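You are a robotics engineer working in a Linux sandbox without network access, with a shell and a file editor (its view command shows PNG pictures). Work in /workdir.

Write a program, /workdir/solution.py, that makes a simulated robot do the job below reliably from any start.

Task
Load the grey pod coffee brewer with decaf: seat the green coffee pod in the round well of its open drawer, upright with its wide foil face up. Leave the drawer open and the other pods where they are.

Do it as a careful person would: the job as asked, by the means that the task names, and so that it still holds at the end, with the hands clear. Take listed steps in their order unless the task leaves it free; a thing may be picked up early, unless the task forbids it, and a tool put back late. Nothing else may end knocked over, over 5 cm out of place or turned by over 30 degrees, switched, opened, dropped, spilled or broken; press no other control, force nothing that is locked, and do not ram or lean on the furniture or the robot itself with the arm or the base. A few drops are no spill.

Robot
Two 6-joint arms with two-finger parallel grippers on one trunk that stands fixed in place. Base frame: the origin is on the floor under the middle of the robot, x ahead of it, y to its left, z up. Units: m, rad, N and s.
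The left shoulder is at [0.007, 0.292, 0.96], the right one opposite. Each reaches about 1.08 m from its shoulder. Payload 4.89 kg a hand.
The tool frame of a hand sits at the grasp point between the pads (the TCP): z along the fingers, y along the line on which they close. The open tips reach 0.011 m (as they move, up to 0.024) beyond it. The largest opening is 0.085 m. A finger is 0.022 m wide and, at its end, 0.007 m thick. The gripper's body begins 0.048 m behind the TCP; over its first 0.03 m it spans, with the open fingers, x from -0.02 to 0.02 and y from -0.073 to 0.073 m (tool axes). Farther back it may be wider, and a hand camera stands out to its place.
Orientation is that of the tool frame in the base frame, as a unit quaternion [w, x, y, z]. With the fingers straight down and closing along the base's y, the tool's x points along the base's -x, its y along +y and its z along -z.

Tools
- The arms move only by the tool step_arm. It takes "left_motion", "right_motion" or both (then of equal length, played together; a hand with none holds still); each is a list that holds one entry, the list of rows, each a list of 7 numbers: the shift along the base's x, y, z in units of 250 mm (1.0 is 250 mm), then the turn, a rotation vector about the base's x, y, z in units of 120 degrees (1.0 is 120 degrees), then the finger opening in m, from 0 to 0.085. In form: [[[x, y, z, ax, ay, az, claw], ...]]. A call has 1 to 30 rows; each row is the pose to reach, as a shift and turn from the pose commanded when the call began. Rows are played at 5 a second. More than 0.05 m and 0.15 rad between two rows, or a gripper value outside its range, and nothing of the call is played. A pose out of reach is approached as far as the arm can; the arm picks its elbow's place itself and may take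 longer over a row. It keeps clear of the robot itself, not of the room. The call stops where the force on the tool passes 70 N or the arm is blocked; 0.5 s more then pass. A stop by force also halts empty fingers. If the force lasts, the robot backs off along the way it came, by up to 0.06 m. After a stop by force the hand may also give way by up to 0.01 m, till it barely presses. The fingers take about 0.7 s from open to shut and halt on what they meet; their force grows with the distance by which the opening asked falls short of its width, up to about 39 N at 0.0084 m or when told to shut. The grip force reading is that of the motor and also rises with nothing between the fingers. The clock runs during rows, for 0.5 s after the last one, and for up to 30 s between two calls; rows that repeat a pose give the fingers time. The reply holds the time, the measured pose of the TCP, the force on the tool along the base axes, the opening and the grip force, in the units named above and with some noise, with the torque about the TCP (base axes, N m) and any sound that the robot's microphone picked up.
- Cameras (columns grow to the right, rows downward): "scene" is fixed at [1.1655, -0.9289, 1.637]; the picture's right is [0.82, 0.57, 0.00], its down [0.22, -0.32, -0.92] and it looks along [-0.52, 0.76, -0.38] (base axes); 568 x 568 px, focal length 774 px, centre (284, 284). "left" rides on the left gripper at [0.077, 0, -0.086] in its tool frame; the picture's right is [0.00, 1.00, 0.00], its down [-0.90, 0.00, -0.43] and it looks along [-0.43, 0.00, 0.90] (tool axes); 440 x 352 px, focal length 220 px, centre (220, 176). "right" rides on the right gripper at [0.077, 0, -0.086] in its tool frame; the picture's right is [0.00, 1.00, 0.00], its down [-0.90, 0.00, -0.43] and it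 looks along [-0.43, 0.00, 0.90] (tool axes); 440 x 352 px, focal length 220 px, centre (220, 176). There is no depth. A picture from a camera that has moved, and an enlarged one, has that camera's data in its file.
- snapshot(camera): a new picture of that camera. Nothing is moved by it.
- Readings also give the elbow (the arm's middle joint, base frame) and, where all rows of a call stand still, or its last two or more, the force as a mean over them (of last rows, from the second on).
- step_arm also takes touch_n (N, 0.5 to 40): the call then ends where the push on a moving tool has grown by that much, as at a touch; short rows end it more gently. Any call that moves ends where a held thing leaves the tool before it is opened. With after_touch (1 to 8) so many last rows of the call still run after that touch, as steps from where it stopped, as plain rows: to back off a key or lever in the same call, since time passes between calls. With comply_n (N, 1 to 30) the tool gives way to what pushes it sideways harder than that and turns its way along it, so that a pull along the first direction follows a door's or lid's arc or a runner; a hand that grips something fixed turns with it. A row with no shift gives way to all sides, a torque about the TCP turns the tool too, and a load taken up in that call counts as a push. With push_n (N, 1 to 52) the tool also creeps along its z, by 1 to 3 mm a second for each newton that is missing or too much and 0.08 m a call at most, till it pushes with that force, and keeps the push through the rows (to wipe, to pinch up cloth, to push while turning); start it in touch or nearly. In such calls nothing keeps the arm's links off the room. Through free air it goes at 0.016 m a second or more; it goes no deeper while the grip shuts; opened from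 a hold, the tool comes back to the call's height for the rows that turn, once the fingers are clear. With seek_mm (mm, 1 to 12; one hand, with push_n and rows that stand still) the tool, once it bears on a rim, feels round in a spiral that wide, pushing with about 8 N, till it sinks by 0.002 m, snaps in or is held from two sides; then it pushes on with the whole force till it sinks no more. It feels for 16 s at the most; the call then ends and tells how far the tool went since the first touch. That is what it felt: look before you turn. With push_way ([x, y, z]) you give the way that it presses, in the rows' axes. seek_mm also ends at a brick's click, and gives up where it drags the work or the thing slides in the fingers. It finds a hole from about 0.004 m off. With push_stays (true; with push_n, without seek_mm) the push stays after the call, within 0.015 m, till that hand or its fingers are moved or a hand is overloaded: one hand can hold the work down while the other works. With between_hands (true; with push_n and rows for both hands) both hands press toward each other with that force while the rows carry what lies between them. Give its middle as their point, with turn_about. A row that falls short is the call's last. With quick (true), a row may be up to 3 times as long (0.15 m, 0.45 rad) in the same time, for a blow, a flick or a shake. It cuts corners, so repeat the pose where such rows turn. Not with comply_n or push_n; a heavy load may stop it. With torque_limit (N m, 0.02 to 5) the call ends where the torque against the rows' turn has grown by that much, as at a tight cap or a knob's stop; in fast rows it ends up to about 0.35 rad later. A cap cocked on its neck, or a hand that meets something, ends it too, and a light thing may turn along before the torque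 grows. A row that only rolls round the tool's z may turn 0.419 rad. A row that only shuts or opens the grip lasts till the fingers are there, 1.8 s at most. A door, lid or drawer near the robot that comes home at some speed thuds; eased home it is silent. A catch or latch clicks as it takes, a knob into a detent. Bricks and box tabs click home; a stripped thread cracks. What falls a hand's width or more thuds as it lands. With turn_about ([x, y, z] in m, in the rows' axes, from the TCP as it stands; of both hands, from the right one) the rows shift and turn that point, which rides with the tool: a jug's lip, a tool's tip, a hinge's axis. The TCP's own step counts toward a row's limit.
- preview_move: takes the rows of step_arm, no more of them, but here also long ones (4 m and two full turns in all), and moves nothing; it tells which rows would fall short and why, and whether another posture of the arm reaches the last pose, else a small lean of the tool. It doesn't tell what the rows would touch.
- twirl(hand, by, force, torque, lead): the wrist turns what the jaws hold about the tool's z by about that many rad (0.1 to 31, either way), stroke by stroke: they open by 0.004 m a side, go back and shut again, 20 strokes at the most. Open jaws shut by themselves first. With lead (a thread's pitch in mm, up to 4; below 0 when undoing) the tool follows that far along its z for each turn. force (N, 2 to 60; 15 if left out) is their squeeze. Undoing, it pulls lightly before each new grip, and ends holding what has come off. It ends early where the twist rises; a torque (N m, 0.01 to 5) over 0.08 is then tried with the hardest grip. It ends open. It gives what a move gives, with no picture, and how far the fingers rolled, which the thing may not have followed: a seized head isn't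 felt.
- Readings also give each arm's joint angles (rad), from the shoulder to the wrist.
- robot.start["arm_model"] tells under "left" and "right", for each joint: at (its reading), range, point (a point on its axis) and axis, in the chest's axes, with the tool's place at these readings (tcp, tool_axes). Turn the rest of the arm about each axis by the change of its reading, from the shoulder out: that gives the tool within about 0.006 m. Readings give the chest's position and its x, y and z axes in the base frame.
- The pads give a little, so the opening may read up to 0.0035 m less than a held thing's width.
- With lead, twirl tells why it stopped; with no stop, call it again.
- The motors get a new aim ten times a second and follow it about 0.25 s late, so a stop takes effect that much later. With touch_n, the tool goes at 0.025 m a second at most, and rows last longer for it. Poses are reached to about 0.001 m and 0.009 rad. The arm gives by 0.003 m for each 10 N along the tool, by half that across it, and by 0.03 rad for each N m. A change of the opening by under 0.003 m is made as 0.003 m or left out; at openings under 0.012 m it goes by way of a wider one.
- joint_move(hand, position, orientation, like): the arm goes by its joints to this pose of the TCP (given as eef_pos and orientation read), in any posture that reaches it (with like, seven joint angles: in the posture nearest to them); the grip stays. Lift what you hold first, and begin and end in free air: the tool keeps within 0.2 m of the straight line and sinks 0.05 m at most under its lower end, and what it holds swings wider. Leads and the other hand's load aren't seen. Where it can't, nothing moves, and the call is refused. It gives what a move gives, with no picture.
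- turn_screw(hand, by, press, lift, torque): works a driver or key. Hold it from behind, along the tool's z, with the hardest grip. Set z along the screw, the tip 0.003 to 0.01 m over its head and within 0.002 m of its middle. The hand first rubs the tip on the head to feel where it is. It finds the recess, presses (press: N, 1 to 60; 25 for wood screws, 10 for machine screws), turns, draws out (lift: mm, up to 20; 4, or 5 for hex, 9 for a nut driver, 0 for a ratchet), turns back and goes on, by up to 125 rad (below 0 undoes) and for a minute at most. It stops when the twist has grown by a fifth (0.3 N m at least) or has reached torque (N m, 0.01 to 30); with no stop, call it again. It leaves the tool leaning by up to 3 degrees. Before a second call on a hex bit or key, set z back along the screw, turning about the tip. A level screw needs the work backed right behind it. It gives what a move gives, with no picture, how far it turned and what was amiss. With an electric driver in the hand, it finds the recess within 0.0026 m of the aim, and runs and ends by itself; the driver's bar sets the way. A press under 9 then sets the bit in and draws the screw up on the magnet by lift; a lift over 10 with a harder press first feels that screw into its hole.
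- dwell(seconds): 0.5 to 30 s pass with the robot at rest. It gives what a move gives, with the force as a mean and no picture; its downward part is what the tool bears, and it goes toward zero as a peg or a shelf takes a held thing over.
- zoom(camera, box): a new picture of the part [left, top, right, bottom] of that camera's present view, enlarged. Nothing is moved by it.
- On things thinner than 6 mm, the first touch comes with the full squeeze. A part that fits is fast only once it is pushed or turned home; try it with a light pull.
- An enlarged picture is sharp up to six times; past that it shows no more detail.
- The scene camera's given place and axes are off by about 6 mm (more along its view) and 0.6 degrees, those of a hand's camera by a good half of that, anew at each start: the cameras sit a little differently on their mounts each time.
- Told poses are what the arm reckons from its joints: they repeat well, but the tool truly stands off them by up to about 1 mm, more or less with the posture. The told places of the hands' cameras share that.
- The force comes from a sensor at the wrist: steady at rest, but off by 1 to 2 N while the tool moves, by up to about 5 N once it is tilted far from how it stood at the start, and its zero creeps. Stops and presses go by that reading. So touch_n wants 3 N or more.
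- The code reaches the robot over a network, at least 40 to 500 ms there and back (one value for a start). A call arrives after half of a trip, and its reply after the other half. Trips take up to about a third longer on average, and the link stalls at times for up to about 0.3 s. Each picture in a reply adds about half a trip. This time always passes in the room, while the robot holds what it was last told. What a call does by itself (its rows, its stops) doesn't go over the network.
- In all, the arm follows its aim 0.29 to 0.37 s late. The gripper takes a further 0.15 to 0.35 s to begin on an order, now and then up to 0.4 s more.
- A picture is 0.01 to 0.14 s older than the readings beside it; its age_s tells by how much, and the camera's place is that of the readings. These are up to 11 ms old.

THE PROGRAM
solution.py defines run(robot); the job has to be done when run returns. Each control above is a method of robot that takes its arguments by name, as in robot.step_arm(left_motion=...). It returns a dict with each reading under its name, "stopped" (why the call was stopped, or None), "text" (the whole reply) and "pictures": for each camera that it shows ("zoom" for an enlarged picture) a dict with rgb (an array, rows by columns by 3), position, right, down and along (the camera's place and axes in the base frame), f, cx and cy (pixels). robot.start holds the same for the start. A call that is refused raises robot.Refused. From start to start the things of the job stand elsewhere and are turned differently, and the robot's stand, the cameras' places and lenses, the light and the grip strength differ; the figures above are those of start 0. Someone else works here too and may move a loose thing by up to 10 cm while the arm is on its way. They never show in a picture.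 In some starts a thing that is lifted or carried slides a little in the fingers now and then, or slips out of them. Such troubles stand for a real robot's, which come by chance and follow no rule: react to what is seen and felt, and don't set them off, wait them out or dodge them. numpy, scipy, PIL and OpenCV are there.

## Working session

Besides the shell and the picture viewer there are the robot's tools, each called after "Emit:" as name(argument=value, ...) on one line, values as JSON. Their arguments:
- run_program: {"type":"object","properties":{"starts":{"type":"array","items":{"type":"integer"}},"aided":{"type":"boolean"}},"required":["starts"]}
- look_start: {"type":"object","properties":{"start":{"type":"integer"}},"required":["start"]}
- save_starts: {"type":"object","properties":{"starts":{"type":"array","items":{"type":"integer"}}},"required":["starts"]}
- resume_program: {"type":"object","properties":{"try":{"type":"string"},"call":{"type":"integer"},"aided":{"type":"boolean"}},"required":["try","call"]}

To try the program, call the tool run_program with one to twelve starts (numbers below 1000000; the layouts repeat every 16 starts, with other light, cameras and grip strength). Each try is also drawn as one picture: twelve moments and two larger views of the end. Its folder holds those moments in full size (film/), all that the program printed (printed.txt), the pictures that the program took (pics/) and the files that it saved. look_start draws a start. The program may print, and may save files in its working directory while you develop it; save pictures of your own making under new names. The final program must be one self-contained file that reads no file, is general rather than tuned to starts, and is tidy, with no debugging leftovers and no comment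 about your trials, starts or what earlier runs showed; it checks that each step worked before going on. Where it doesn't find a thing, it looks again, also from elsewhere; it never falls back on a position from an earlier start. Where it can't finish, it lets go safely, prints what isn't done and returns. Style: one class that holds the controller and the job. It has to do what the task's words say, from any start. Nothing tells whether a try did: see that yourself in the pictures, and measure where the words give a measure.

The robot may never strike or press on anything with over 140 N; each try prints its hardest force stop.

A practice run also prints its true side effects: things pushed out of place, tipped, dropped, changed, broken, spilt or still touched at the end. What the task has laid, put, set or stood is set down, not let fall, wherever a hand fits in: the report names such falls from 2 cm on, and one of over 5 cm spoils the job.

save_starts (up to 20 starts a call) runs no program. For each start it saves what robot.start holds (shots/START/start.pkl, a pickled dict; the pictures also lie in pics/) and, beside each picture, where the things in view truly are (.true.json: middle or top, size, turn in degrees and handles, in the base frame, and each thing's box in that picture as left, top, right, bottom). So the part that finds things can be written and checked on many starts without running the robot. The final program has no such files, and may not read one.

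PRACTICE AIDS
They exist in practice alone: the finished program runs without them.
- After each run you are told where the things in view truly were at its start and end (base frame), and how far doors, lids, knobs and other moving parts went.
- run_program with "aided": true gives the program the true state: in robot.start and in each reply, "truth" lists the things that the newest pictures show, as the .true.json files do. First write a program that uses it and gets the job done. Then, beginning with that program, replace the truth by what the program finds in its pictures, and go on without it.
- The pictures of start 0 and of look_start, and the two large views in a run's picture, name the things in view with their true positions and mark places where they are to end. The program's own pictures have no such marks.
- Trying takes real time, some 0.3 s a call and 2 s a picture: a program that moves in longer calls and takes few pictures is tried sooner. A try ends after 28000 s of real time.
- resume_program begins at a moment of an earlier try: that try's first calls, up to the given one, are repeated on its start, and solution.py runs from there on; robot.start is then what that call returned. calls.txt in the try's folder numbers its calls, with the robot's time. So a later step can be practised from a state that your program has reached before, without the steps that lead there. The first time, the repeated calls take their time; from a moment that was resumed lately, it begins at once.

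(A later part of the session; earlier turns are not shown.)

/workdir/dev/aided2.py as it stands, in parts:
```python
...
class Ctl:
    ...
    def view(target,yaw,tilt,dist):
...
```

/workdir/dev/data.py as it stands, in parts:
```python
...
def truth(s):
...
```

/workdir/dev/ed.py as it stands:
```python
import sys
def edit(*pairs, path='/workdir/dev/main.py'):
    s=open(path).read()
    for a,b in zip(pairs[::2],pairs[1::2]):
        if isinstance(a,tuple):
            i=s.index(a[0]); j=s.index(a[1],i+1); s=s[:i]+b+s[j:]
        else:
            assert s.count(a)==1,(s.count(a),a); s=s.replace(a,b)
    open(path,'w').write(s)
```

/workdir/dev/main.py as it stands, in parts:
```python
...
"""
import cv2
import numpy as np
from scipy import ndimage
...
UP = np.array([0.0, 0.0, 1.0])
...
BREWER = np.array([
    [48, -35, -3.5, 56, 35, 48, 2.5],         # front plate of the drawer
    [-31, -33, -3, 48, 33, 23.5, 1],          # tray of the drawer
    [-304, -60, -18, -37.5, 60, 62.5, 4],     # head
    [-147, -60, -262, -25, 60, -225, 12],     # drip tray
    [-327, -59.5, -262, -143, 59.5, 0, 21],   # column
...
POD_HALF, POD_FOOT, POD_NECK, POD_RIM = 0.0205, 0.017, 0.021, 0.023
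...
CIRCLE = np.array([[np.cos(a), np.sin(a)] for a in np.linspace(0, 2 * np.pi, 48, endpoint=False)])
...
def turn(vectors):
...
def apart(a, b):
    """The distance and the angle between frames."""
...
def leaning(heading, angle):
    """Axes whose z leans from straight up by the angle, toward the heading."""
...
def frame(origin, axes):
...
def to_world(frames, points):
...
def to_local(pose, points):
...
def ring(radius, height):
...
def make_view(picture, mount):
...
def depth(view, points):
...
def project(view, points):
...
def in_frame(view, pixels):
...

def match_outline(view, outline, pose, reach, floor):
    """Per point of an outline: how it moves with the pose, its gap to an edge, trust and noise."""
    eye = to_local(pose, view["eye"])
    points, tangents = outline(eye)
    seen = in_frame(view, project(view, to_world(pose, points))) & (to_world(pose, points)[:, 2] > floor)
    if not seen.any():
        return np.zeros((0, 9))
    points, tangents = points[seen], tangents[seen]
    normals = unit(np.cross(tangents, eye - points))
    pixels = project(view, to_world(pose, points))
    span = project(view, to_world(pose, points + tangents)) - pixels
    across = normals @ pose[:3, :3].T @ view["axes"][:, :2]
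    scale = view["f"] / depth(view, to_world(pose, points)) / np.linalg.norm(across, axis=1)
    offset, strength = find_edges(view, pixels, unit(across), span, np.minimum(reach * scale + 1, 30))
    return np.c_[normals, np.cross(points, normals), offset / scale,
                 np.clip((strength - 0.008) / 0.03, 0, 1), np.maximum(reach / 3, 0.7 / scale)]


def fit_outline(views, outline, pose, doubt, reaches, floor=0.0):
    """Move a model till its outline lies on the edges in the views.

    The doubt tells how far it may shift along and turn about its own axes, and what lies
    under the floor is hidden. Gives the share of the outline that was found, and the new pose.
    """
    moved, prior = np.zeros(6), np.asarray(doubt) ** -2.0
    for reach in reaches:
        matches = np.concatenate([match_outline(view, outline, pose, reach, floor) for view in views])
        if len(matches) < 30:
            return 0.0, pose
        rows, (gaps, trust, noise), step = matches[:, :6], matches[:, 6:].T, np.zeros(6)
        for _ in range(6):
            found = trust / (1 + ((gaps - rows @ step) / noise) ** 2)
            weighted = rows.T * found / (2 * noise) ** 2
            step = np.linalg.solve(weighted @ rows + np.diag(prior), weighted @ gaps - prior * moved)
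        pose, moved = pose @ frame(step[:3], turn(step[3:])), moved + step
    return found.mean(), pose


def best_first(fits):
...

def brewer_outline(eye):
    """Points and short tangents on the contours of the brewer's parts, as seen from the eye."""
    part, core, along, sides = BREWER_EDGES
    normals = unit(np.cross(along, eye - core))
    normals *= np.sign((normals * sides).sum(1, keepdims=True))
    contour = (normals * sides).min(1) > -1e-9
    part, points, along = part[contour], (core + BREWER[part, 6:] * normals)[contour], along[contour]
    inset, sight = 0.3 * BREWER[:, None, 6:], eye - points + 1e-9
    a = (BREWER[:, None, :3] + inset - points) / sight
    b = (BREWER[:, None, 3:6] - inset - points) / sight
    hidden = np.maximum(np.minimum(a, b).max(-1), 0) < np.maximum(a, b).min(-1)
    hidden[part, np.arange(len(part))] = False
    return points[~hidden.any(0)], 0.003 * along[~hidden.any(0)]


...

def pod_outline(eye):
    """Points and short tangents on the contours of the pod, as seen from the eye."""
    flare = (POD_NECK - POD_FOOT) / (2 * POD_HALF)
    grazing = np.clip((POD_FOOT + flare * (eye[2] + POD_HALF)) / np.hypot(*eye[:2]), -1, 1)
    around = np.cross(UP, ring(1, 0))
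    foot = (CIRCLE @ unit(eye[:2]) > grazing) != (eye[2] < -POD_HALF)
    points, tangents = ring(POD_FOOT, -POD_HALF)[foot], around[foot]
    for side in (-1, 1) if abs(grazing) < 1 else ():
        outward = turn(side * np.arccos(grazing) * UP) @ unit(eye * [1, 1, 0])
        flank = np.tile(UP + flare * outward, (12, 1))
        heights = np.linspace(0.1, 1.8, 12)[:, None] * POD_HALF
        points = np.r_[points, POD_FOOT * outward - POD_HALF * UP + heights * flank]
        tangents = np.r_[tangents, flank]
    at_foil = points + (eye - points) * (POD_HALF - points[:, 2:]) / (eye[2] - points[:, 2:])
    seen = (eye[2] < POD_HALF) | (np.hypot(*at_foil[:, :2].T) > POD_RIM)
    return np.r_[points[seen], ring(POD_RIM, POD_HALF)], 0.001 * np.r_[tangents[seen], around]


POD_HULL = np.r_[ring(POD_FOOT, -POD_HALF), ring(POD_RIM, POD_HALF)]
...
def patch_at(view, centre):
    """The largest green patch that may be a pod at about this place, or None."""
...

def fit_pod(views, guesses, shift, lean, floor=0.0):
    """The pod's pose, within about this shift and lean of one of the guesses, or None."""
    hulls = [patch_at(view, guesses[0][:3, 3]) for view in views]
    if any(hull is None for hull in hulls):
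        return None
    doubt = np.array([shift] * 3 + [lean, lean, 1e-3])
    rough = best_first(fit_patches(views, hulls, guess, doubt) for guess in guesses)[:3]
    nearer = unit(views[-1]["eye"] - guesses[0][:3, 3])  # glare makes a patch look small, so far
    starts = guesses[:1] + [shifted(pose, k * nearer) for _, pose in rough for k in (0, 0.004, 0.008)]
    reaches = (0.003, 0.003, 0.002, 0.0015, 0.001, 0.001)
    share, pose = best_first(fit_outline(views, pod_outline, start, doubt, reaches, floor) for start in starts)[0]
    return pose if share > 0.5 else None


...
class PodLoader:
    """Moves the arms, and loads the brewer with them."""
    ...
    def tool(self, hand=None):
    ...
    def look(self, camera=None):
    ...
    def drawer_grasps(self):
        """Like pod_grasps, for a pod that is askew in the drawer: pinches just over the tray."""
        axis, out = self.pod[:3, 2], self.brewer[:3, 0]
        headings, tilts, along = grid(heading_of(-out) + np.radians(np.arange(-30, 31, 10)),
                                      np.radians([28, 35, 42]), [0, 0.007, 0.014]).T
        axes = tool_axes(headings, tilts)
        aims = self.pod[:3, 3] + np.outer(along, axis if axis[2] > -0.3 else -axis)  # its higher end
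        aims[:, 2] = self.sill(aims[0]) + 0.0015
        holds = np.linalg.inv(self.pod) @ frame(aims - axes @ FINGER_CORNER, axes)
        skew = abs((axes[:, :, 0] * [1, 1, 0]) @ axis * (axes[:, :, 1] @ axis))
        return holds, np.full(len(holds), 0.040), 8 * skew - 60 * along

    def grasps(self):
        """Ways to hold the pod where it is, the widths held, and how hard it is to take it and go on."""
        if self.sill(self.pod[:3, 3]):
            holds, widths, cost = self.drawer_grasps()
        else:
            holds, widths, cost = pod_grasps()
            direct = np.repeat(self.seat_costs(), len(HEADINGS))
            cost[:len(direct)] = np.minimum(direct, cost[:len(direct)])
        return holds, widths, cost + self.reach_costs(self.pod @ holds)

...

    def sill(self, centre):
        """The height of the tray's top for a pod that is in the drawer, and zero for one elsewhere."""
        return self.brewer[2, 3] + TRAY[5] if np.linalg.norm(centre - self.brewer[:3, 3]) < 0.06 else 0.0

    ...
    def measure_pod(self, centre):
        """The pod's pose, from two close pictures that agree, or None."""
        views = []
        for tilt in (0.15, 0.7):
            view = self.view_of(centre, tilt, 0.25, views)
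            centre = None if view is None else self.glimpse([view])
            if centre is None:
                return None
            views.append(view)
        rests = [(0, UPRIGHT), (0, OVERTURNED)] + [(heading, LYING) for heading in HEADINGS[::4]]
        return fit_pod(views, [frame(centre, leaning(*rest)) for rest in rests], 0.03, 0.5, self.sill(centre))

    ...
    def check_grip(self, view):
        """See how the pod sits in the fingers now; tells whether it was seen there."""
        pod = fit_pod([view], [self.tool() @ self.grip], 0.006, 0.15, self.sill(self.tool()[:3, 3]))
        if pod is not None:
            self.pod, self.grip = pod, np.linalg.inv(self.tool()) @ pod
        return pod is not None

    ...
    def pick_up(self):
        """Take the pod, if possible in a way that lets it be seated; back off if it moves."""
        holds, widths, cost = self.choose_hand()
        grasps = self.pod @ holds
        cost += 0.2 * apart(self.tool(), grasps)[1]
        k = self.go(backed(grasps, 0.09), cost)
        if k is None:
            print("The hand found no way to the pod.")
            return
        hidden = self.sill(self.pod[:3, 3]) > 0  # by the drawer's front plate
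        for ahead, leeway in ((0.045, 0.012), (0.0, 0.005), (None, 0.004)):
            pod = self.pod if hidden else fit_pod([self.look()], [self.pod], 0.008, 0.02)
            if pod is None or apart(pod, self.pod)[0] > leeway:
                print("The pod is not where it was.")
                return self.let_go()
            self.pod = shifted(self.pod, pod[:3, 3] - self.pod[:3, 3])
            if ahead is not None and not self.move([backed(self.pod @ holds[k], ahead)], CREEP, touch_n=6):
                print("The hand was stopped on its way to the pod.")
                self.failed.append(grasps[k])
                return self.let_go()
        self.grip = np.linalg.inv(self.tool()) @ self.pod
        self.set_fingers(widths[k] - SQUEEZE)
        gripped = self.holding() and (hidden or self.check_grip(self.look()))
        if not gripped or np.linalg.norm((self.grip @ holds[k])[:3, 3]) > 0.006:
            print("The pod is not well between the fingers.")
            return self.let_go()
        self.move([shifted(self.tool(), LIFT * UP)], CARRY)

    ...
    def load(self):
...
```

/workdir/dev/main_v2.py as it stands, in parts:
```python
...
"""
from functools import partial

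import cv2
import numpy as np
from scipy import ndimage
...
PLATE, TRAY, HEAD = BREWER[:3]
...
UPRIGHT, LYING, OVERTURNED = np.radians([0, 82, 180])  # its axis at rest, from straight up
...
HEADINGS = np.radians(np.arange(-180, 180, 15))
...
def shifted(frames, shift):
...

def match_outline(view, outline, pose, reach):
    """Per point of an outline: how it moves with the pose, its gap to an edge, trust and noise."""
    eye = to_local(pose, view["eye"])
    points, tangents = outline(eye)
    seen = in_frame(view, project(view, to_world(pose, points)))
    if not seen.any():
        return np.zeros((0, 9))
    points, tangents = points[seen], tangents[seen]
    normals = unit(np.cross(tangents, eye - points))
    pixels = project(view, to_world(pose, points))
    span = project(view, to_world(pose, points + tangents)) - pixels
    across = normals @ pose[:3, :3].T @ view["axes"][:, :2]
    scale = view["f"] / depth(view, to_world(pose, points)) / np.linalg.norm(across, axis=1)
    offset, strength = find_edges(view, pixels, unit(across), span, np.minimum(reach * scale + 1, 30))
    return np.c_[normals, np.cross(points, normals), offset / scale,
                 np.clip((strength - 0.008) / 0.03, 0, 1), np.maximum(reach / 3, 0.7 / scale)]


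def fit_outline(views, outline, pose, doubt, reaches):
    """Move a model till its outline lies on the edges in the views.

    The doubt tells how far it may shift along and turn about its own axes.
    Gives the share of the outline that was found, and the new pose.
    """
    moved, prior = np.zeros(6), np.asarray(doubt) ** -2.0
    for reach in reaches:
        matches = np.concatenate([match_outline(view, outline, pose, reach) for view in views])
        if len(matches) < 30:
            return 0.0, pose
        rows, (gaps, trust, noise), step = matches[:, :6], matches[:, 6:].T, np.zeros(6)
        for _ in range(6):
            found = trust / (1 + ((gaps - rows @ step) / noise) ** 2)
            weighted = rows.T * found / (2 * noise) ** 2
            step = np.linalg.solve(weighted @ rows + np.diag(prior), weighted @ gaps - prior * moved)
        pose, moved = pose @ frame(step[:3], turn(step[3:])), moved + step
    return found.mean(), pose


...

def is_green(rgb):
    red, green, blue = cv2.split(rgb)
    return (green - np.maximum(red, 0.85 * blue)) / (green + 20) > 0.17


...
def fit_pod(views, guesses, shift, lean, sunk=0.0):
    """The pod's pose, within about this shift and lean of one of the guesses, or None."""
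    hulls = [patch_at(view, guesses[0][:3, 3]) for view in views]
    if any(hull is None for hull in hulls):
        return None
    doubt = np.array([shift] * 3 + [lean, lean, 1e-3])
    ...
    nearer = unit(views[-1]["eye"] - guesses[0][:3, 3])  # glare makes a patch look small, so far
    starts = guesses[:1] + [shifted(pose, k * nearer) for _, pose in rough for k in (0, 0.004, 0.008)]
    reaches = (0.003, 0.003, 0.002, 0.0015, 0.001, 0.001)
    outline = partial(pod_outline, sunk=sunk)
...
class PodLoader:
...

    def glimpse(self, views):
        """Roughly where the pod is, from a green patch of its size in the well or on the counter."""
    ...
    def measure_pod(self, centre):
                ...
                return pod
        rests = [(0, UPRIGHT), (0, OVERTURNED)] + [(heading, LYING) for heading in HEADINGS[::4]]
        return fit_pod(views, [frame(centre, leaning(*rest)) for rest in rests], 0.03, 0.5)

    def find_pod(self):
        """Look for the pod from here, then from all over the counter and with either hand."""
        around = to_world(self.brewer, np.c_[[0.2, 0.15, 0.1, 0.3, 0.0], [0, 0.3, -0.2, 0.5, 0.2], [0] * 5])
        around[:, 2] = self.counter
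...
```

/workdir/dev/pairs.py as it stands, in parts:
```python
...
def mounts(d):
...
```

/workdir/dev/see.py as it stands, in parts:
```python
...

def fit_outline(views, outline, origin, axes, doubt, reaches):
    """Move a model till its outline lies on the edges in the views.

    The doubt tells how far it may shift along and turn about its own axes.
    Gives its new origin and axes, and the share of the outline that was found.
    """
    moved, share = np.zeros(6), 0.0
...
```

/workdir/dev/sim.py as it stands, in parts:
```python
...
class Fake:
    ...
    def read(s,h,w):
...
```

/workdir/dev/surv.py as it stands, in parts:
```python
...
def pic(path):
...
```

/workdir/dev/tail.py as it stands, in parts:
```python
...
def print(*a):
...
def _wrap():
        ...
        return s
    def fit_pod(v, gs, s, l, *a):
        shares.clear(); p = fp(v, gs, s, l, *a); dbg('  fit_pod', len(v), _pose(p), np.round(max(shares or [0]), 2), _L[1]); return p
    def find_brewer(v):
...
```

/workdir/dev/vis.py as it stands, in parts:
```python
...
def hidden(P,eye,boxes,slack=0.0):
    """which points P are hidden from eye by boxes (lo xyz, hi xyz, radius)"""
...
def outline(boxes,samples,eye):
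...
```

```bash
cd /workdir; python3 - <<'E'
import sys; sys.path.insert(0,'dev')
from ed import edit
edit(
'def match_outline(view, outline, pose, reach, floor):','def match_outline(view, outline, pose, reach):',
'''    eye = to_local(pose, view["eye"])
    points, tangents = outline(eye)
    seen = in_frame(view, project(view, to_world(pose, points))) & (to_world(pose, points)[:, 2] > floor)
''','''    eye = to_local(pose, view["eye"])
    points, tangents = outline(eye, pose)
    seen = in_frame(view, project(view, to_world(pose, points)))
''',
'reaches, floor=0.0):','reaches):',
'''    The doubt tells how far it may shift along and turn about its own axes, and what lies
    under the floor is hidden. Gives the share of the outline that was found, and the new pose.
''','''    The doubt tells how far it may shift along and turn about its own axes.
    Gives the share of the outline that was found, and the new pose.
''',
'pose, reach, floor) for','pose, reach) for',
'''def brewer_outline(eye):''','''def brewer_hides(eye, points, margin):
    """For each part of the brewer, grown by a margin, which points it hides; all in its own axes."""
    sight = eye - points + 1e-9
    a, b = (BREWER[:, None, :3] - margin - points) / sight, (BREWER[:, None, 3:6] + margin - points) / sight
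    return np.maximum(np.minimum(a, b).max(-1), 0) < np.minimum(np.maximum(a, b).min(-1), 1)


def brewer_outline(eye, _):''',
("    inset, sight = 0.3","    hidden[part"),'''    hidden = brewer_hides(eye, points, -0.3 * BREWER[:, None, 6:])
''',
'''def pod_outline(eye):
    """Points and short tangents on the contours of the pod, as seen from the eye."""''','''def pod_outline(eye, pose, brewer):
    """Points and short tangents on the contours of the pod that the eye sees past the brewer."""''',
'''    return np.r_[points[seen], ring(POD_RIM, POD_HALF)], 0.001 * np.r_[tangents[seen], around]
''','''    points, tangents = np.r_[points[seen], ring(POD_RIM, POD_HALF)], np.r_[tangents[seen], around]
    place = np.linalg.inv(brewer) @ pose
    seen = ~brewer_hides(to_world(place, eye), to_world(place, points), 0.002).any(0)
    return points[seen], 0.001 * tangents[seen]
''',
'def fit_pod(views, guesses, shift, lean, floor=0.0):','def fit_pod(views, brewer, guesses, shift, lean):',
'''    share, pose = best_first(fit_outline(views, pod_outline, start, doubt, reaches, floor) for start in starts)[0]
''','''    outline = partial(pod_outline, brewer=brewer)
    share, pose = best_first(fit_outline(views, outline, start, doubt, reaches) for start in starts)[0]
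''',
'import cv2\n','from functools import partial\n\nimport cv2\n',
'fit_pod(views, [frame(centre, leaning(*rest)) for rest in rests], 0.03, 0.5, self.sill(centre))','fit_pod(views, self.brewer, [frame(centre, leaning(*rest)) for rest in rests], 0.03, 0.5)',
'fit_pod([view], [self.tool() @ self.grip], 0.006, 0.15, self.sill(self.tool()[:3, 3]))','fit_pod([view], self.brewer, [self.tool() @ self.grip], 0.006, 0.15)',
'fit_pod([self.look()], [self.pod]','fit_pod([self.look()], self.brewer, [self.pod]',
)
edit('def fit_pod(v, gs, s, l, *a):','def fit_pod(v, *a):','p = fp(v, gs, s, l, *a)','p = fp(v, *a)',path='/workdir/dev/tail.py')
E
sed -n 1,16p dev/main.py; grep -n "fit_pod" dev/sim.py
cat > dev/singles.py <<'E'
import sys,glob,re,numpy as np,pickle
sys.path.insert(0,'/workdir/dev')
from pairs import *
def collect1(pats):
    for d in sorted(sum((glob.glob('/workdir/runs/'+p) for p in pats),[])):
        s=int(d.split('start')[1]); mo=None; last=None; ctx=''
        fs=[f for f in sorted(glob.glob(d+'/pics/*.png')) if not f.split('/')[-1].startswith('000')]
        for l in open(d+'/log.txt'):
            if re.search(r'\] (seat_pod|pick_up|put_aside|find_pod)',l): ctx=l.split('] ')[1].split()[0]
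            m=re.search(r'fit_pod 1 (.*) pic (\d+) TRUE \[(.*)\] tilt (\d+)',l)
            if not m: continue
            n=int(m.group(2)); tr=np.array(eval(m.group(3)))
            if n>len(fs) or ctx!='seat_pod' or tr[2]<1.15 or int(m.group(4))>12: continue
            mo=mo or mounts(d); f=fs[n-1]
            yield dict(name=f"{d.split('/')[-1]}:{n}",files=[f],mount=mo[f.split('_')[-1][:-4]],true=tr,tilt=int(m.group(4)),s=s)
if __name__=='__main__':
    P=list(collect1(['01[2-9]_start*','02*_start*'])); pickle.dump(P,open('/workdir/dev/singles.pkl','wb')); print(len(P))
E
python3 dev/singles.py
cat > dev/t8.py <<'E'
import sys,pickle,numpy as np,importlib
sys.path.insert(0,'/workdir/dev')
import main as M, main_v2 as V
from surv import pic
from data import truth
np.set_printoptions(precision=0,suppress=True,linewidth=200)
sh=[]
for X in (M,V):
    def f(*a,fo=X.fit_outline):
        r=fo(*a); sh.append(r); return r
    X.fit_outline=f
rng=np.random.default_rng(0); R=[]
for p in pickle.load(open('/workdir/dev/singles.pkl','rb')):
    seat,hd=truth(p['s']); B=M.frame(seat+rng.normal(0,0.0007,3),M.leaning(hd+np.pi,0)); tr=p['true']
    v=[M.make_view(pic(f),p['mount']) for f in p['files']]
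    g=[M.frame(tr+rng.normal(0,0.0012,3),np.eye(3))]; out=[]; row=[tr[2]]
    for fn in (lambda:V.fit_pod(v,g,0.006,0.15),lambda:M.fit_pod(v,B,g,0.006,0.15)):
        sh.clear(); r=fn()
        if not sh: out.append('nopatch'); row+=[0,0]; continue
        q,po=M.best_first(sh)[0]; e=(po[:3,3]-tr)@B[:3,:3]*1e3
        out.append(f"{q:.2f} {e} t{np.degrees(np.arccos(po[2,2])):.0f} first {sh[0][0]:.2f}"); row+=[np.linalg.norm(e) if r is not None else np.nan,q]
    R.append(row)
    if not (row[1]<3.5 and row[3]<3.5): print(p['name'],tr[2],p['tilt'],' | '.join(out))
R=np.array(R); np.set_printoptions(precision=2)
for lo,hi in ((1.15,1.22),(1.22,1.25),(1.25,1.5)):
    r=R[(R[:,0]>lo)&(R[:,0]<=hi)]; print(lo,len(r),np.nanmean(r,0),np.nanmax(r,0),np.isnan(r).sum(0))
E
python3 dev/t8.py
```

```text
"""Seat the green coffee pod, foil up, in the open drawer of the brewer.

The brewer and the pod are found by fitting their outlines to the pictures. The
pod is taken by its rim with the hand leaning back, so that the wrist keeps
clear of what hangs over the brewer, and is lowered into the well till it
touches. Poses are 4 x 4 frames in the base frame; lengths are in metres.
"""
from functools import partial

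import cv2
import numpy as np
from scipy import ndimage
from scipy.optimize import least_squares
from scipy.spatial.transform import Rotation

UP = np.array([0.0, 0.0, 1.0])
60:    M.fit_pod=lambda v,*a:R.pod.copy() if all(sees(x) for x in v) else None; M.fit_outline=lambda v,o,p,*a:(.6,p)
79
014_start17:20 1.211 0 0.49 [ 2. -0. -0.] t1 first 0.49 | 0.73 [ 2. -0. -0.] t1 first 0.73
014_start18:23 1.211 0 0.49 [ 3. -0. -1.] t1 first 0.49 | 0.70 [ 1. -0. -1.] t0 first 0.70
014_start20:15 1.211 1 0.46 [ 4. -0.  0.] t1 first 0.46 | 0.68 [ 4. -0.  0.] t1 first 0.68
014_start23:47 1.208 2 0.50 [ 1. -0.  0.] t2 first 0.50 | 0.63 [-2. -5. -6.] t9 first 0.62
015_start16:20 1.209 0 0.38 [-4. 12. -4.] t4 first 0.37 | 0.00 [0. 2. 2.] t0 first 0.00
015_start35:13 1.271 0 0.66 [ 3. -0.  2.] t2 first 0.66 | 0.66 [ 3. -0.  2.] t2 first 0.66
015_start35:15 1.211 0 0.50 [2. 0. 1.] t0 first 0.50 | 0.71 [2. 0. 1.] t0 first 0.71
015_start37:21 1.211 0 0.47 [ 3. -1. -0.] t0 first 0.47 | 0.70 [ 3. -1. -0.] t0 first 0.70
015_start41:15 1.211 0 0.45 [5. 0. 1.] t0 first 0.45 | 0.65 [4. 0. 1.] t0 first 0.65
015_start42:64 1.235 0 0.60 [-4.  1. -3.] t4 first 0.60 | 0.60 [-4.  1. -3.] t4 first 0.60
015_start42:65 1.211 0 0.48 [2. 2. 1.] t0 first 0.48 | 0.70 [2. 2. 1.] t0 first 0.70
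015_start44:15 1.211 0 0.46 [ 2.  1. -1.] t1 first 0.46 | 0.67 [ 1.  1. -1.] t1 first 0.67
015_start45:23 1.21 0 0.39 [-11.  -2.  -8.] t5 first 0.36 | 0.61 [-15.  -4. -10.] t6 first 0.52
015_start46:15 1.212 1 0.49 [2. 1. 0.] t1 first 0.49 | 0.73 [2. 1. 0.] t1 first 0.73
015_start47:22 1.211 0 0.51 [ 4. -0. -1.] t0 first 0.51 | 0.72 [ 4. -0. -1.] t0 first 0.72
018_start40:14 1.233 2 0.63 [-4. -1.  1.] t1 first 0.63 | 0.68 [ 0. -0.  1.] t1 first 0.68
020_start40:14 1.233 2 0.58 [-3. -1.  1.] t1 first 0.58 | 0.68 [ 1. -0. -0.] t3 first 0.68
021_start40:14 1.233 1 0.65 [-17.  -3.   2.] t4 first 0.54 | 0.72 [-13.  -2.   1.] t4 first 0.61
021_start40:55 1.234 1 0.60 [-10.  -2.  -0.] t1 first 0.57 | 0.73 [-2. -1. -1.] t1 first 0.72
021_start40:84 1.233 1 0.65 [-13.  -2.   2.] t5 first 0.54 | 0.76 [3. 0. 1.] t5 first 0.67
021_start40:117 1.234 1 0.68 [-14.  -3.   2.] t4 first 0.57 | 0.72 [-0. -1.  1.] t4 first 0.71
021_start40:118 1.211 1 0.40 [ 2. -1. -1.] t5 first 0.40 | 0.00 [-0. -1.  0.] t0 first 0.00
021_start40:150 1.27 0 0.69 [-5. -0. -2.] t0 first 0.69 | 0.69 [-5. -0. -2.] t0 first 0.69
021_start40:151 1.235 2 0.61 [-13.  -3.   2.] t6 first 0.50 | 0.67 [-3. -1. -1.] t1 first 0.66
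021_start40:152 1.215 1 0.53 [-8. -1. -2.] t1 first 0.53 | 0.93 [-12.  -2.  -3.] t1 first 0.81
1.15 17 [1.21 3.63 0.44 4.6  0.58] [ 1.22  8.88  0.53 18.43  0.93] [ 0 13  0  2  0]
1.22 28 [1.23 3.94 0.67 2.   0.7 ] [ 1.24 17.23  0.75 13.07  0.76] [0 0 0 0 0]
1.25 34 [1.27 1.46 0.69 1.46 0.69] [1.27 5.54 0.77 5.54 0.77] [0 0 0 0 0]
```

```bash
cd /workdir; cat > dev/t9.py <<'E'
import sys,pickle,numpy as np,cv2
sys.path.insert(0,'/workdir/dev')
import main as M
from surv import pic
from data import truth
ims=[]
P={p['name']:p for f in ('singles','pairs') for p in pickle.load(open(f'/workdir/dev/{f}.pkl','rb'))}
for n in sys.argv[1:]:
    p=P[n]; seat,hd=truth(p['s']); B=M.frame(seat,M.leaning(hd+np.pi,0)); tr=p['true']
    for f in p['files']:
        q=pic(f); v=M.make_view(q,p['mount']); c=M.project(v,tr).astype(int); x0,y0=max(c[0]-70,0),max(c[1]-70,0)
        im=cv2.resize(q['rgb'][y0:y0+140,x0:x0+140],(560,560),interpolation=cv2.INTER_CUBIC)
        im=(255*(im/255)**0.7).astype(np.uint8)
        po=M.frame(tr,M.leaning(0,np.pi*(p['tilt']>170)))
        pts,_=M.pod_outline(M.to_local(po,v['eye']),po,B)
        for u in (M.project(v,M.to_world(po,pts))+.5-[x0,y0])*4: cv2.circle(im,tuple(u.astype(int)),2,(255,0,0),-1)
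        ims.append(im[...,::-1])
while len(ims)%3: ims.append(0*ims[0])
cv2.imwrite('/workdir/dev/v.png',np.vstack([np.hstack(ims[i:i+3]) for i in range(0,len(ims),3)]))
E
python3 dev/t9.py 021_start40:14 021_start40:150 021_start40:151
```

```text
(no output)
```

View /workdir/dev/v.png

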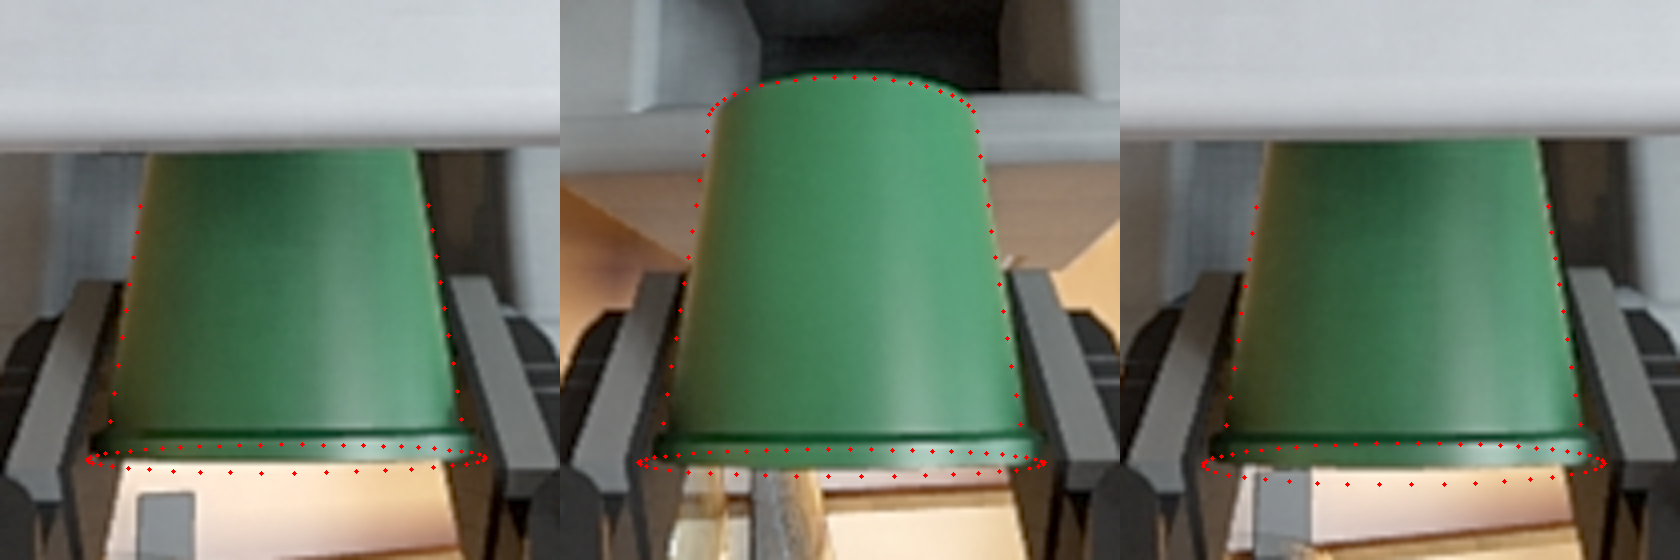

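```bash
cd /workdir; python3 - <<'E'
import glob,re,numpy as np,sys
sys.path.insert(0,'dev'); import main as M
np.set_printoptions(precision=0,suppress=True,linewidth=200)
for d in sorted(glob.glob('runs/01[2-6]_start*')+glob.glob('runs/021*')):
    tool=None; seq=[]; held=False; allseq=[]
    for l in open(d+'/log.txt'):
        m=re.search(r'step \w \d+ \[(.*?)\] z:\(hd (-?\d+) pol (\d+)\) xz (\S+) w (\S+) g (\S+)',l)
        if m:
            tool=np.array(m.group(1).split(),float); hd=np.radians(float(m.group(2))); pol=float(m.group(3)); held=float(m.group(6))>5
            if not held and seq: allseq.append(seq); seq=[]
        m=re.search(r'fit_pod 1 (.*) pic (\d+) TRUE \[(.*)\] tilt (\d+)',l)
        if m and held:
            R=M.leaning(hd,0); tr=np.array(eval(m.group(3))); e=re.match(r'\[(.*?)\]',m.group(1))
            item=(tuple(((tr-tool)@R*1e3).round()),int(m.group(4)),int(180-pol), tuple(((np.array(e.group(1).split(),float)-tr)@R*1e3).round()) if e else None)
            if not seq or seq[-1][:3]!=item[:3]: seq.append(item)
    for seq in allseq:
        if len(seq)>=3 and seq[0][1]<10:
            a=np.array([s[0] for s in seq]); 
            if np.ptp(a,axis=0).max()>2.5 or max(s[1] for s in seq)>3:
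                print(d[5:],' | '.join(f"{np.array(s[0])} t{s[1]} l{s[2]} e{np.array(s[3]) if s[3] else None}" for s in seq))
E
```

```text
013_start1 [ -1.   1. -17.] t0 l35 e[ 0.  0. -1.] | [ -1.   1. -18.] t0 l35 e[-1. -0.  0.] | [ -1.  -0. -18.] t0 l35 e[-1.  1.  0.] | [ -1.   1. -17.] t0 l35 e[-1. -0.  0.] | [ -1.  -0. -18.] t0 l35 e[-1.  1.  0.] | [ -1.   2. -15.] t6 l35 e[-2. -0.  0.] | [ -2.   2. -15.] t6 l35 e[-0.  1.  0.] | [ -1.   2. -15.] t6 l35 e[-1.  1.  0.] | [ -2.   3. -15.] t6 l35 e[-1. -0.  0.] | [ -1.   2. -15.] t6 l35 e[-1.  1.  0.]
013_start1 [ -1.  -0. -17.] t0 l35 e[-1.  1.  0.] | [ -2.  -1. -16.] t4 l35 e[-1.  1.  1.] | [ -2.  -2. -16.] t4 l35 e[-1.  1.  0.] | [ -1.  -2. -16.] t5 l35 e[-1.  1.  0.] | [ -1.  -1. -15.] t4 l35 e[-1.  1.  0.] | [ -2.  -1. -16.] t4 l35 e[-1.  1.  0.] | [ -1.  -2. -15.] t4 l35 e[-1.  1. -1.]
015_start16 [ -1.   1. -19.] t0 l48 e[-2. -0.  1.] | [  1.   1. -21.] t3 l50 e[1. 0. 0.] | [ -3.   1. -20.] t3 l45 e[ 2. -0. -1.] | [ -1.   2. -20.] t0 l47 eNone
015_start38 [ -2.   1. -18.] t0 l35 e[ 0.  0. -1.] | [ -2.   1. -19.] t0 l35 e[0. 0. 0.] | [ -3.  -1. -17.] t5 l34 e[0. 0. 0.] | [ -3.  -2. -17.] t5 l34 e[0. 0. 0.] | [ -3.  -2. -17.] t6 l34 e[-1. -1.  0.]
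```

```bash
cd /workdir; python3 - <<'E'
import sys; sys.path.insert(0,'dev')
from ed import edit
edit(
'''    share, pose = best_first(fit_outline(views, outline, start, doubt, reaches) for start in starts)[0]
''','''    share, pose = max((fit_outline(views, outline, start, doubt, reaches) for start in starts),
                      key=lambda fit: fit[0] - 0.02 * (apart(fit[1], guesses[0])[0] / shift) ** 2)
''')
E
cat > dev/t8.py <<'E'
import sys,pickle,numpy as np,importlib
sys.path.insert(0,'/workdir/dev')
import main as M
from surv import pic
from data import truth
np.set_printoptions(precision=0,suppress=True,linewidth=200)
rng=np.random.default_rng(0); R=[]
for p in pickle.load(open('/workdir/dev/singles.pkl','rb')):
    if p['true'][2]<1.22: continue
    seat,hd=truth(p['s']); B=M.frame(seat+rng.normal(0,0.0007,3),M.leaning(hd+np.pi,0)); tr=p['true']
    v=[M.make_view(pic(f),p['mount']) for f in p['files']]
    for k in range(2):
        g=[M.frame(tr+rng.normal(0,0.0015,3),M.turn(rng.normal(0,0.04,3)))]; row=[tr[2]]
        for s in (0.006,0.004,0.003,0.002):
            r=M.fit_pod(v,B,g,s,0.15); row.append(np.nan if r is None else np.linalg.norm(r[:3,3]-tr)*1e3)
        R.append(row)
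R=np.array(R); np.set_printoptions(precision=2)
for lo,hi in ((1.22,1.25),(1.25,1.5)):
    r=R[(R[:,0]>lo)&(R[:,0]<=hi)]; print(lo,len(r),np.nanmean(r,0),np.nanmax(r,0),np.isnan(r).sum(0))
E
cat > dev/t10.py <<'E'
import sys,pickle,numpy as np,importlib,time
sys.path.insert(0,'/workdir/dev')
import main as M
from surv import pic
from data import truth
np.set_printoptions(precision=0,suppress=True,linewidth=200)
sh=[]
def f(*a,fo=M.fit_outline):
    r=fo(*a); sh.append(r); return r
M.fit_outline=f
rng=np.random.default_rng(0); bad=0; n=0; t0=time.process_time(); Q=[]
for p in pickle.load(open('/workdir/dev/pairs.pkl','rb')):
    tr=p['true']
    if (tr[2]>1.1)!=(sys.argv[1]=='well'): continue
    seat,hd=truth(p['s']); L=M.PodLoader.__new__(M.PodLoader); L.counter=0.92
    L.brewer=M.frame(seat+rng.normal(0,0.001,3),M.leaning(hd+np.pi,0))
    v=[M.make_view(pic(f),p['mount']) for f in p['files']]
    it=iter(v); L.view_of=lambda *a:next(it); sh.clear()
    r=L.measure_pod(tr); n+=1
    if not sh: print(p['name'],'no patch'); continue
    q,po=M.best_first(sh)[0]
    if r is not None: q=[a for a,b in sh if b is r][0]; po=r
    e=(po[:3,3]-tr)*1e3; tilt=np.degrees(np.arccos(po[2,2]))
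    ok=r is not None and np.linalg.norm(e)<5 and abs(tilt-p['tilt'])<12; bad+=not ok
    if ok: Q.append(q)
    if not ok: print(p['name'],p['tilt'],'None' if r is None else 'WRONG',round(q,2),e,round(tilt))
print(bad,'/',n,'cpu',round((time.process_time()-t0)/n,2),np.percentile(np.array(Q)*100,[0,10,50]))
E
(python3 dev/t8.py > /tmp/a.txt &  python3 dev/t10.py well; python3 dev/t10.py counter; wait); cat /tmp/a.txt
```

```text
014_start17:24 0 WRONG 0.54 [-2.  2. 10.] 123
015_start35:19 0 WRONG 0.54 [2. 1. 7.] 122
015_start40:23 0 WRONG 0.54 [-2.  1.  6.] 57
015_start41:19 0 WRONG 0.52 [6. 4. 4.] 61
015_start42:69 0 WRONG 0.53 [9. 3. 3.] 56
015_start44:19 0 None 0.48 [ 3. -1.  8.] 61
015_start47:26 0 WRONG 0.53 [1. 3. 9.] 65
018_start35:18 0 WRONG 0.55 [ 1. -1.  9.] 114
018_start35:22 0 WRONG 0.5 [-2. -1.  4.] 100
018_start40:22 123 WRONG 0.5 [-9.  4.  4.] 68
018_start40:104 123 None 0.49 [-8.  4.  5.] 65
020_start46:32 82 WRONG 0.72 [-5.  0.  4.] 94
021_start40:92 0 WRONG 0.58 [5. 3. 8.] 69
021_start46:36 180 WRONG 0.62 [10. -0. -8.] 37
14 / 43 cpu 0.46 [64. 65. 72.]
0 / 104 cpu 0.53 [52. 61. 76.]
1.22 56 [1.23 1.58 1.64 1.53 1.55] [1.24 6.55 4.73 4.96 5.03] [0 0 0 0 0]
1.25 68 [1.27 1.6  1.34 1.3  1.3 ] [1.27 8.89 5.04 4.52 4.19] [0 0 1 0 0]
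```

```bash
cd /workdir; python3 - <<'E'
import sys; sys.path.insert(0,'dev')
from ed import edit
edit(
'''def brewer_hides(eye, points, margin):
    """For each part of the brewer, grown by a margin, which points it hides; all in its own axes."""
''','''def parts_hiding(eye, points, margin):
    """For each part of the brewer, grown by a margin, which points it hides; all in its own axes."""
''',
'hidden = brewer_hides(eye','hidden = parts_hiding(eye',
'''def brewer_distance(''','''def in_sight(brewer, eye, points):
    return ~parts_hiding(to_local(brewer, eye), to_local(brewer, points), 0.002).any(0)


def brewer_distance(''',
'''    place = np.linalg.inv(brewer) @ pose
    seen = ~brewer_hides(to_world(place, eye), to_world(place, points), 0.002).any(0)
''','''    seen = in_sight(np.linalg.inv(pose) @ brewer, eye, points)
''',
'''POD_HULL = np.r_[ring(POD_FOOT, -POD_HALF), ring(POD_RIM, POD_HALF)]
''','''POD_HULL = np.concatenate([ring(np.interp(z, [-1, 1], [POD_FOOT, POD_NECK]), z * POD_HALF)
                           for z in (-1, -0.5, 0, 0.5)] + [ring(POD_RIM, POD_HALF)])
''',
("def fit_patches(","    x = np.zeros(6)\n    for noise"),'''def fit_patches(views, brewer, hulls, pose, doubt):
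    """How well the pod can be made to cover these green patches, and its pose then.

    Glare and fingers hide parts of it, so green that is missing counts less than green outside.
    """
    def misfit(x, noise):
        moved, past = pose @ frame(x[:3], turn(x[3:])), []
        for view, hull, points in zip(views, hulls, shown):
            cover = project(view, to_world(moved, points)) @ CIRCLE.T
            past += [((hull @ CIRCLE.T).max(0) - cover.max(0)) * depth(view, pose[:3, 3]) / view["f"]]
        past = np.concatenate(past)
        return np.r_[np.sqrt(np.log1p((past / noise) ** 2)) * np.where(past < 0, -0.5, 1), x / doubt]

''',
'''    for noise in (0.004, 0.001):
''','''    for noise in (0.004, 0.001):
        seen = [in_sight(brewer, view["eye"], to_world(pose @ frame(x[:3], turn(x[3:])), POD_HULL)) for view in views]
        shown = [POD_HULL[mask | ~mask.any()] for mask in seen]
''',
'fit_patches(views, hulls, guess, doubt)','fit_patches(views, brewer, hulls, guess, doubt)',
'''                        return centre
''','''                        return centre if floor == self.counter else self.brewer[:3, 3] + POD_HALF * UP
''',
'0.006, 0.15)','0.004, 0.15)',
)
E
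(python3 dev/t10.py counter > /tmp/a.txt &  python3 dev/t10.py well; wait); cat /tmp/a.txt
```

```text
015_start46:19 0 WRONG 0.73 [ 4.  9. -2.] 129
018_start35:18 0 WRONG 0.6 [6. 4. 1.] 122
018_start40:22 123 None 0.44 [-10.   2.   1.] 35
018_start40:104 123 None 0.44 [  2.   8. -11.] 51
018_start40:156 123 None 0.42 [-5.  7. -1.] 79
018_start40:160 123 None 0.5 [-9.  4.  7.] 66
018_start40:164 123 WRONG 0.53 [-3.  0.  2.] 80
018_start46:26 82 WRONG 0.54 [-3. 10.  5.] 76
020_start40:22 82 WRONG 0.65 [-1.  5.  2.] 114
020_start40:71 82 WRONG 0.62 [-2.  3.  5.] 114
020_start46:18 82 WRONG 0.61 [-6.  0.  4.] 68
020_start46:32 82 WRONG 0.64 [3. 1. 4.] 125
020_start46:39 82 WRONG 0.67 [-2. -3.  9.] 159
020_start46:78 83 WRONG 0.61 [4. 1. 4.] 137
021_start40:88 0 None 0.44 [3. 1. 8.] 129
021_start40:92 0 None 0.47 [1. 7. 2.] 121
021_start40:126 0 None 0.5 [-2.  3.  5.] 105
021_start46:36 180 WRONG 0.6 [ 9. -1. -7.] 36
18 / 43 cpu 0.55 [65. 67. 73.]
0 / 104 cpu 0.55 [52. 61. 76.]
```

```bash
cd /workdir; sed -i 's/c\[0\]-70,0),max(c\[1\]-70,0)/c[0]-50,0),max(c[1]-50,0)/; s/y0:y0+140,x0:x0+140\],(560,560)/y0:y0+100,x0:x0+100],(400,400)/; s/%3/%4/; s/i:i+3/i:i+4/; s/len(ims),3)/len(ims),4)/' dev/t9.py; python3 - <<'E'
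s=open('/workdir/dev/t9.py').read()
s=s.replace("        ims.append","        h=M.patch_at(v,tr)\n        cv2.polylines(im,[((h+.5-[x0,y0])*4).astype(np.int32)],True,(255,255,0),1)\n        ims.append")
open('/workdir/dev/t9.py','w').write(s)
E
python3 dev/t9.py 015_start46:19 018_start35:18 021_start40:88 021_start40:126 021_start46:36 018_start40:160
```

```text
(no output)
```

View /workdir/dev/v.png

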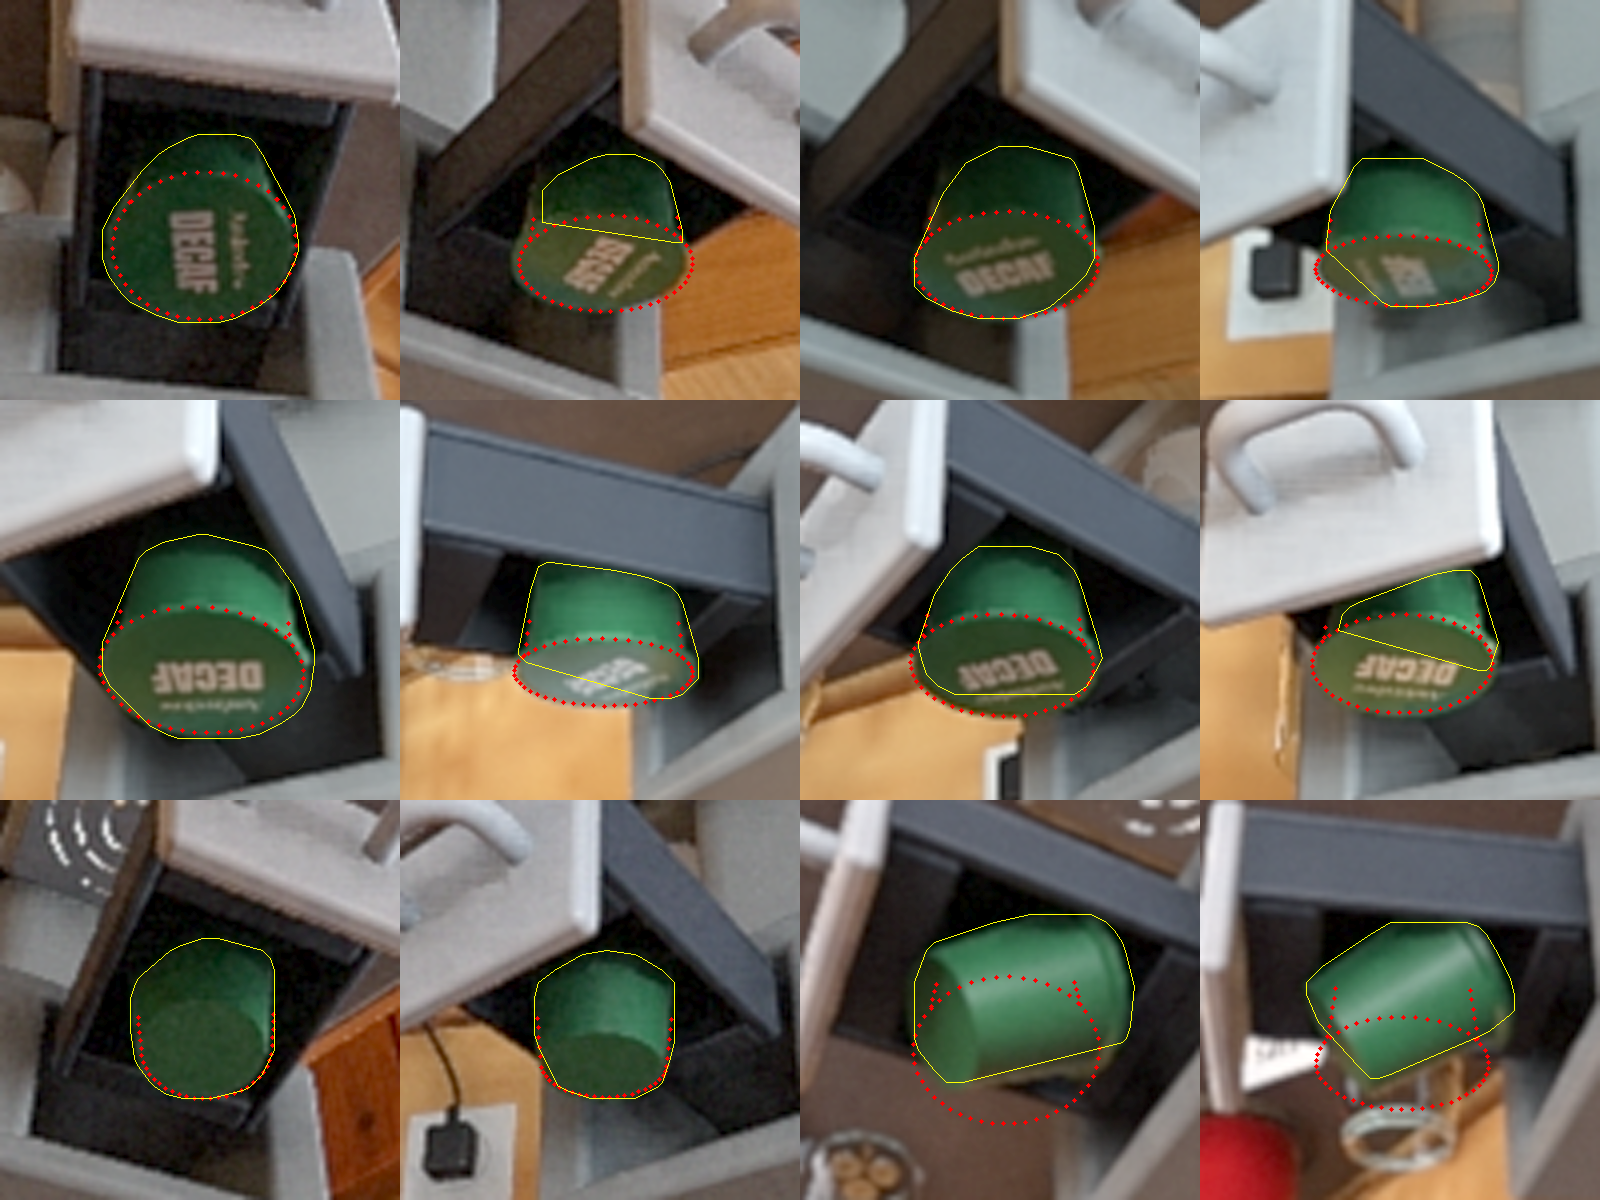

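```bash
cd /workdir; python3 - <<'E'
import sys; sys.path.insert(0,'dev')
from ed import edit
old=open('dev/main_v2.py').read()
fp=old[old.index('def fit_patches('):old.index('def fit_pod(')]
edit(("def fit_patches(","def fit_pod("),fp,
("POD_HULL = ","\n\ndef is_green"),'POD_HULL = np.r_[ring(POD_FOOT, -POD_HALF), ring(POD_RIM, POD_HALF)]\n',
'fit_patches(views, brewer, hulls, guess, doubt)','fit_patches(views, hulls, guess, doubt)',
'starts = guesses[:1] + ','starts = guesses + ',
("        rests = [(0, UP","\n    def find_pod"),'''        rests = [(0, UPRIGHT), (0, OVERTURNED)] + [(heading, LYING) for heading in HEADINGS[::4]]
        guesses = [frame(centre, leaning(*rest)) for rest in rests]
        if self.in_drawer(centre):
            guesses += [shifted(guess, offset) for guess in guesses[:2] for offset in ring(0.006, 0)[::8]]
        return fit_pod(views, self.brewer, guesses, 0.03, 0.5)
''',
("    def sill(self","    def glimpse"),'''    def in_drawer(self, centre):
        return np.linalg.norm(centre - self.brewer[:3, 3]) < 0.06

''',
'self.sill(aims[0]) + 0.0015','self.brewer[2, 3] + TRAY[5] + 0.0015',
'if self.sill(self.pod[:3, 3]):','if self.in_drawer(self.pod[:3, 3]):',
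'self.sill(self.pod[:3, 3]) > 0 ','self.in_drawer(self.pod[:3, 3]) ',
'''def in_sight(brewer, eye, points):
    return ~parts_hiding(to_local(brewer, eye), to_local(brewer, points), 0.002).any(0)


''','',
'''    seen = in_sight(np.linalg.inv(pose) @ brewer, eye, points)
''','''    place = np.linalg.inv(brewer) @ pose
    seen = ~parts_hiding(to_world(place, eye), to_world(place, points), 0.002).any(0)
''',
)
E
(python3 dev/t10.py counter > /tmp/a.txt &  python3 dev/t10.py well; wait); cat /tmp/a.txt
```

```text
015_start46:19 0 WRONG 0.73 [ 6.  5. -5.] 77
018_start40:104 123 WRONG 0.54 [ 3. 10. -8.] 159
018_start46:22 82 WRONG 0.57 [-1.  8.  3.] 164
020_start40:22 82 WRONG 0.59 [-9.  7.  5.] 152
020_start46:25 82 WRONG 0.67 [11. -1. -6.] 62
020_start46:32 82 WRONG 0.72 [-5.  0.  4.] 95
6 / 43 cpu 1.04 [64. 66. 73.]
0 / 104 cpu 0.47 [52. 61. 76.]
```

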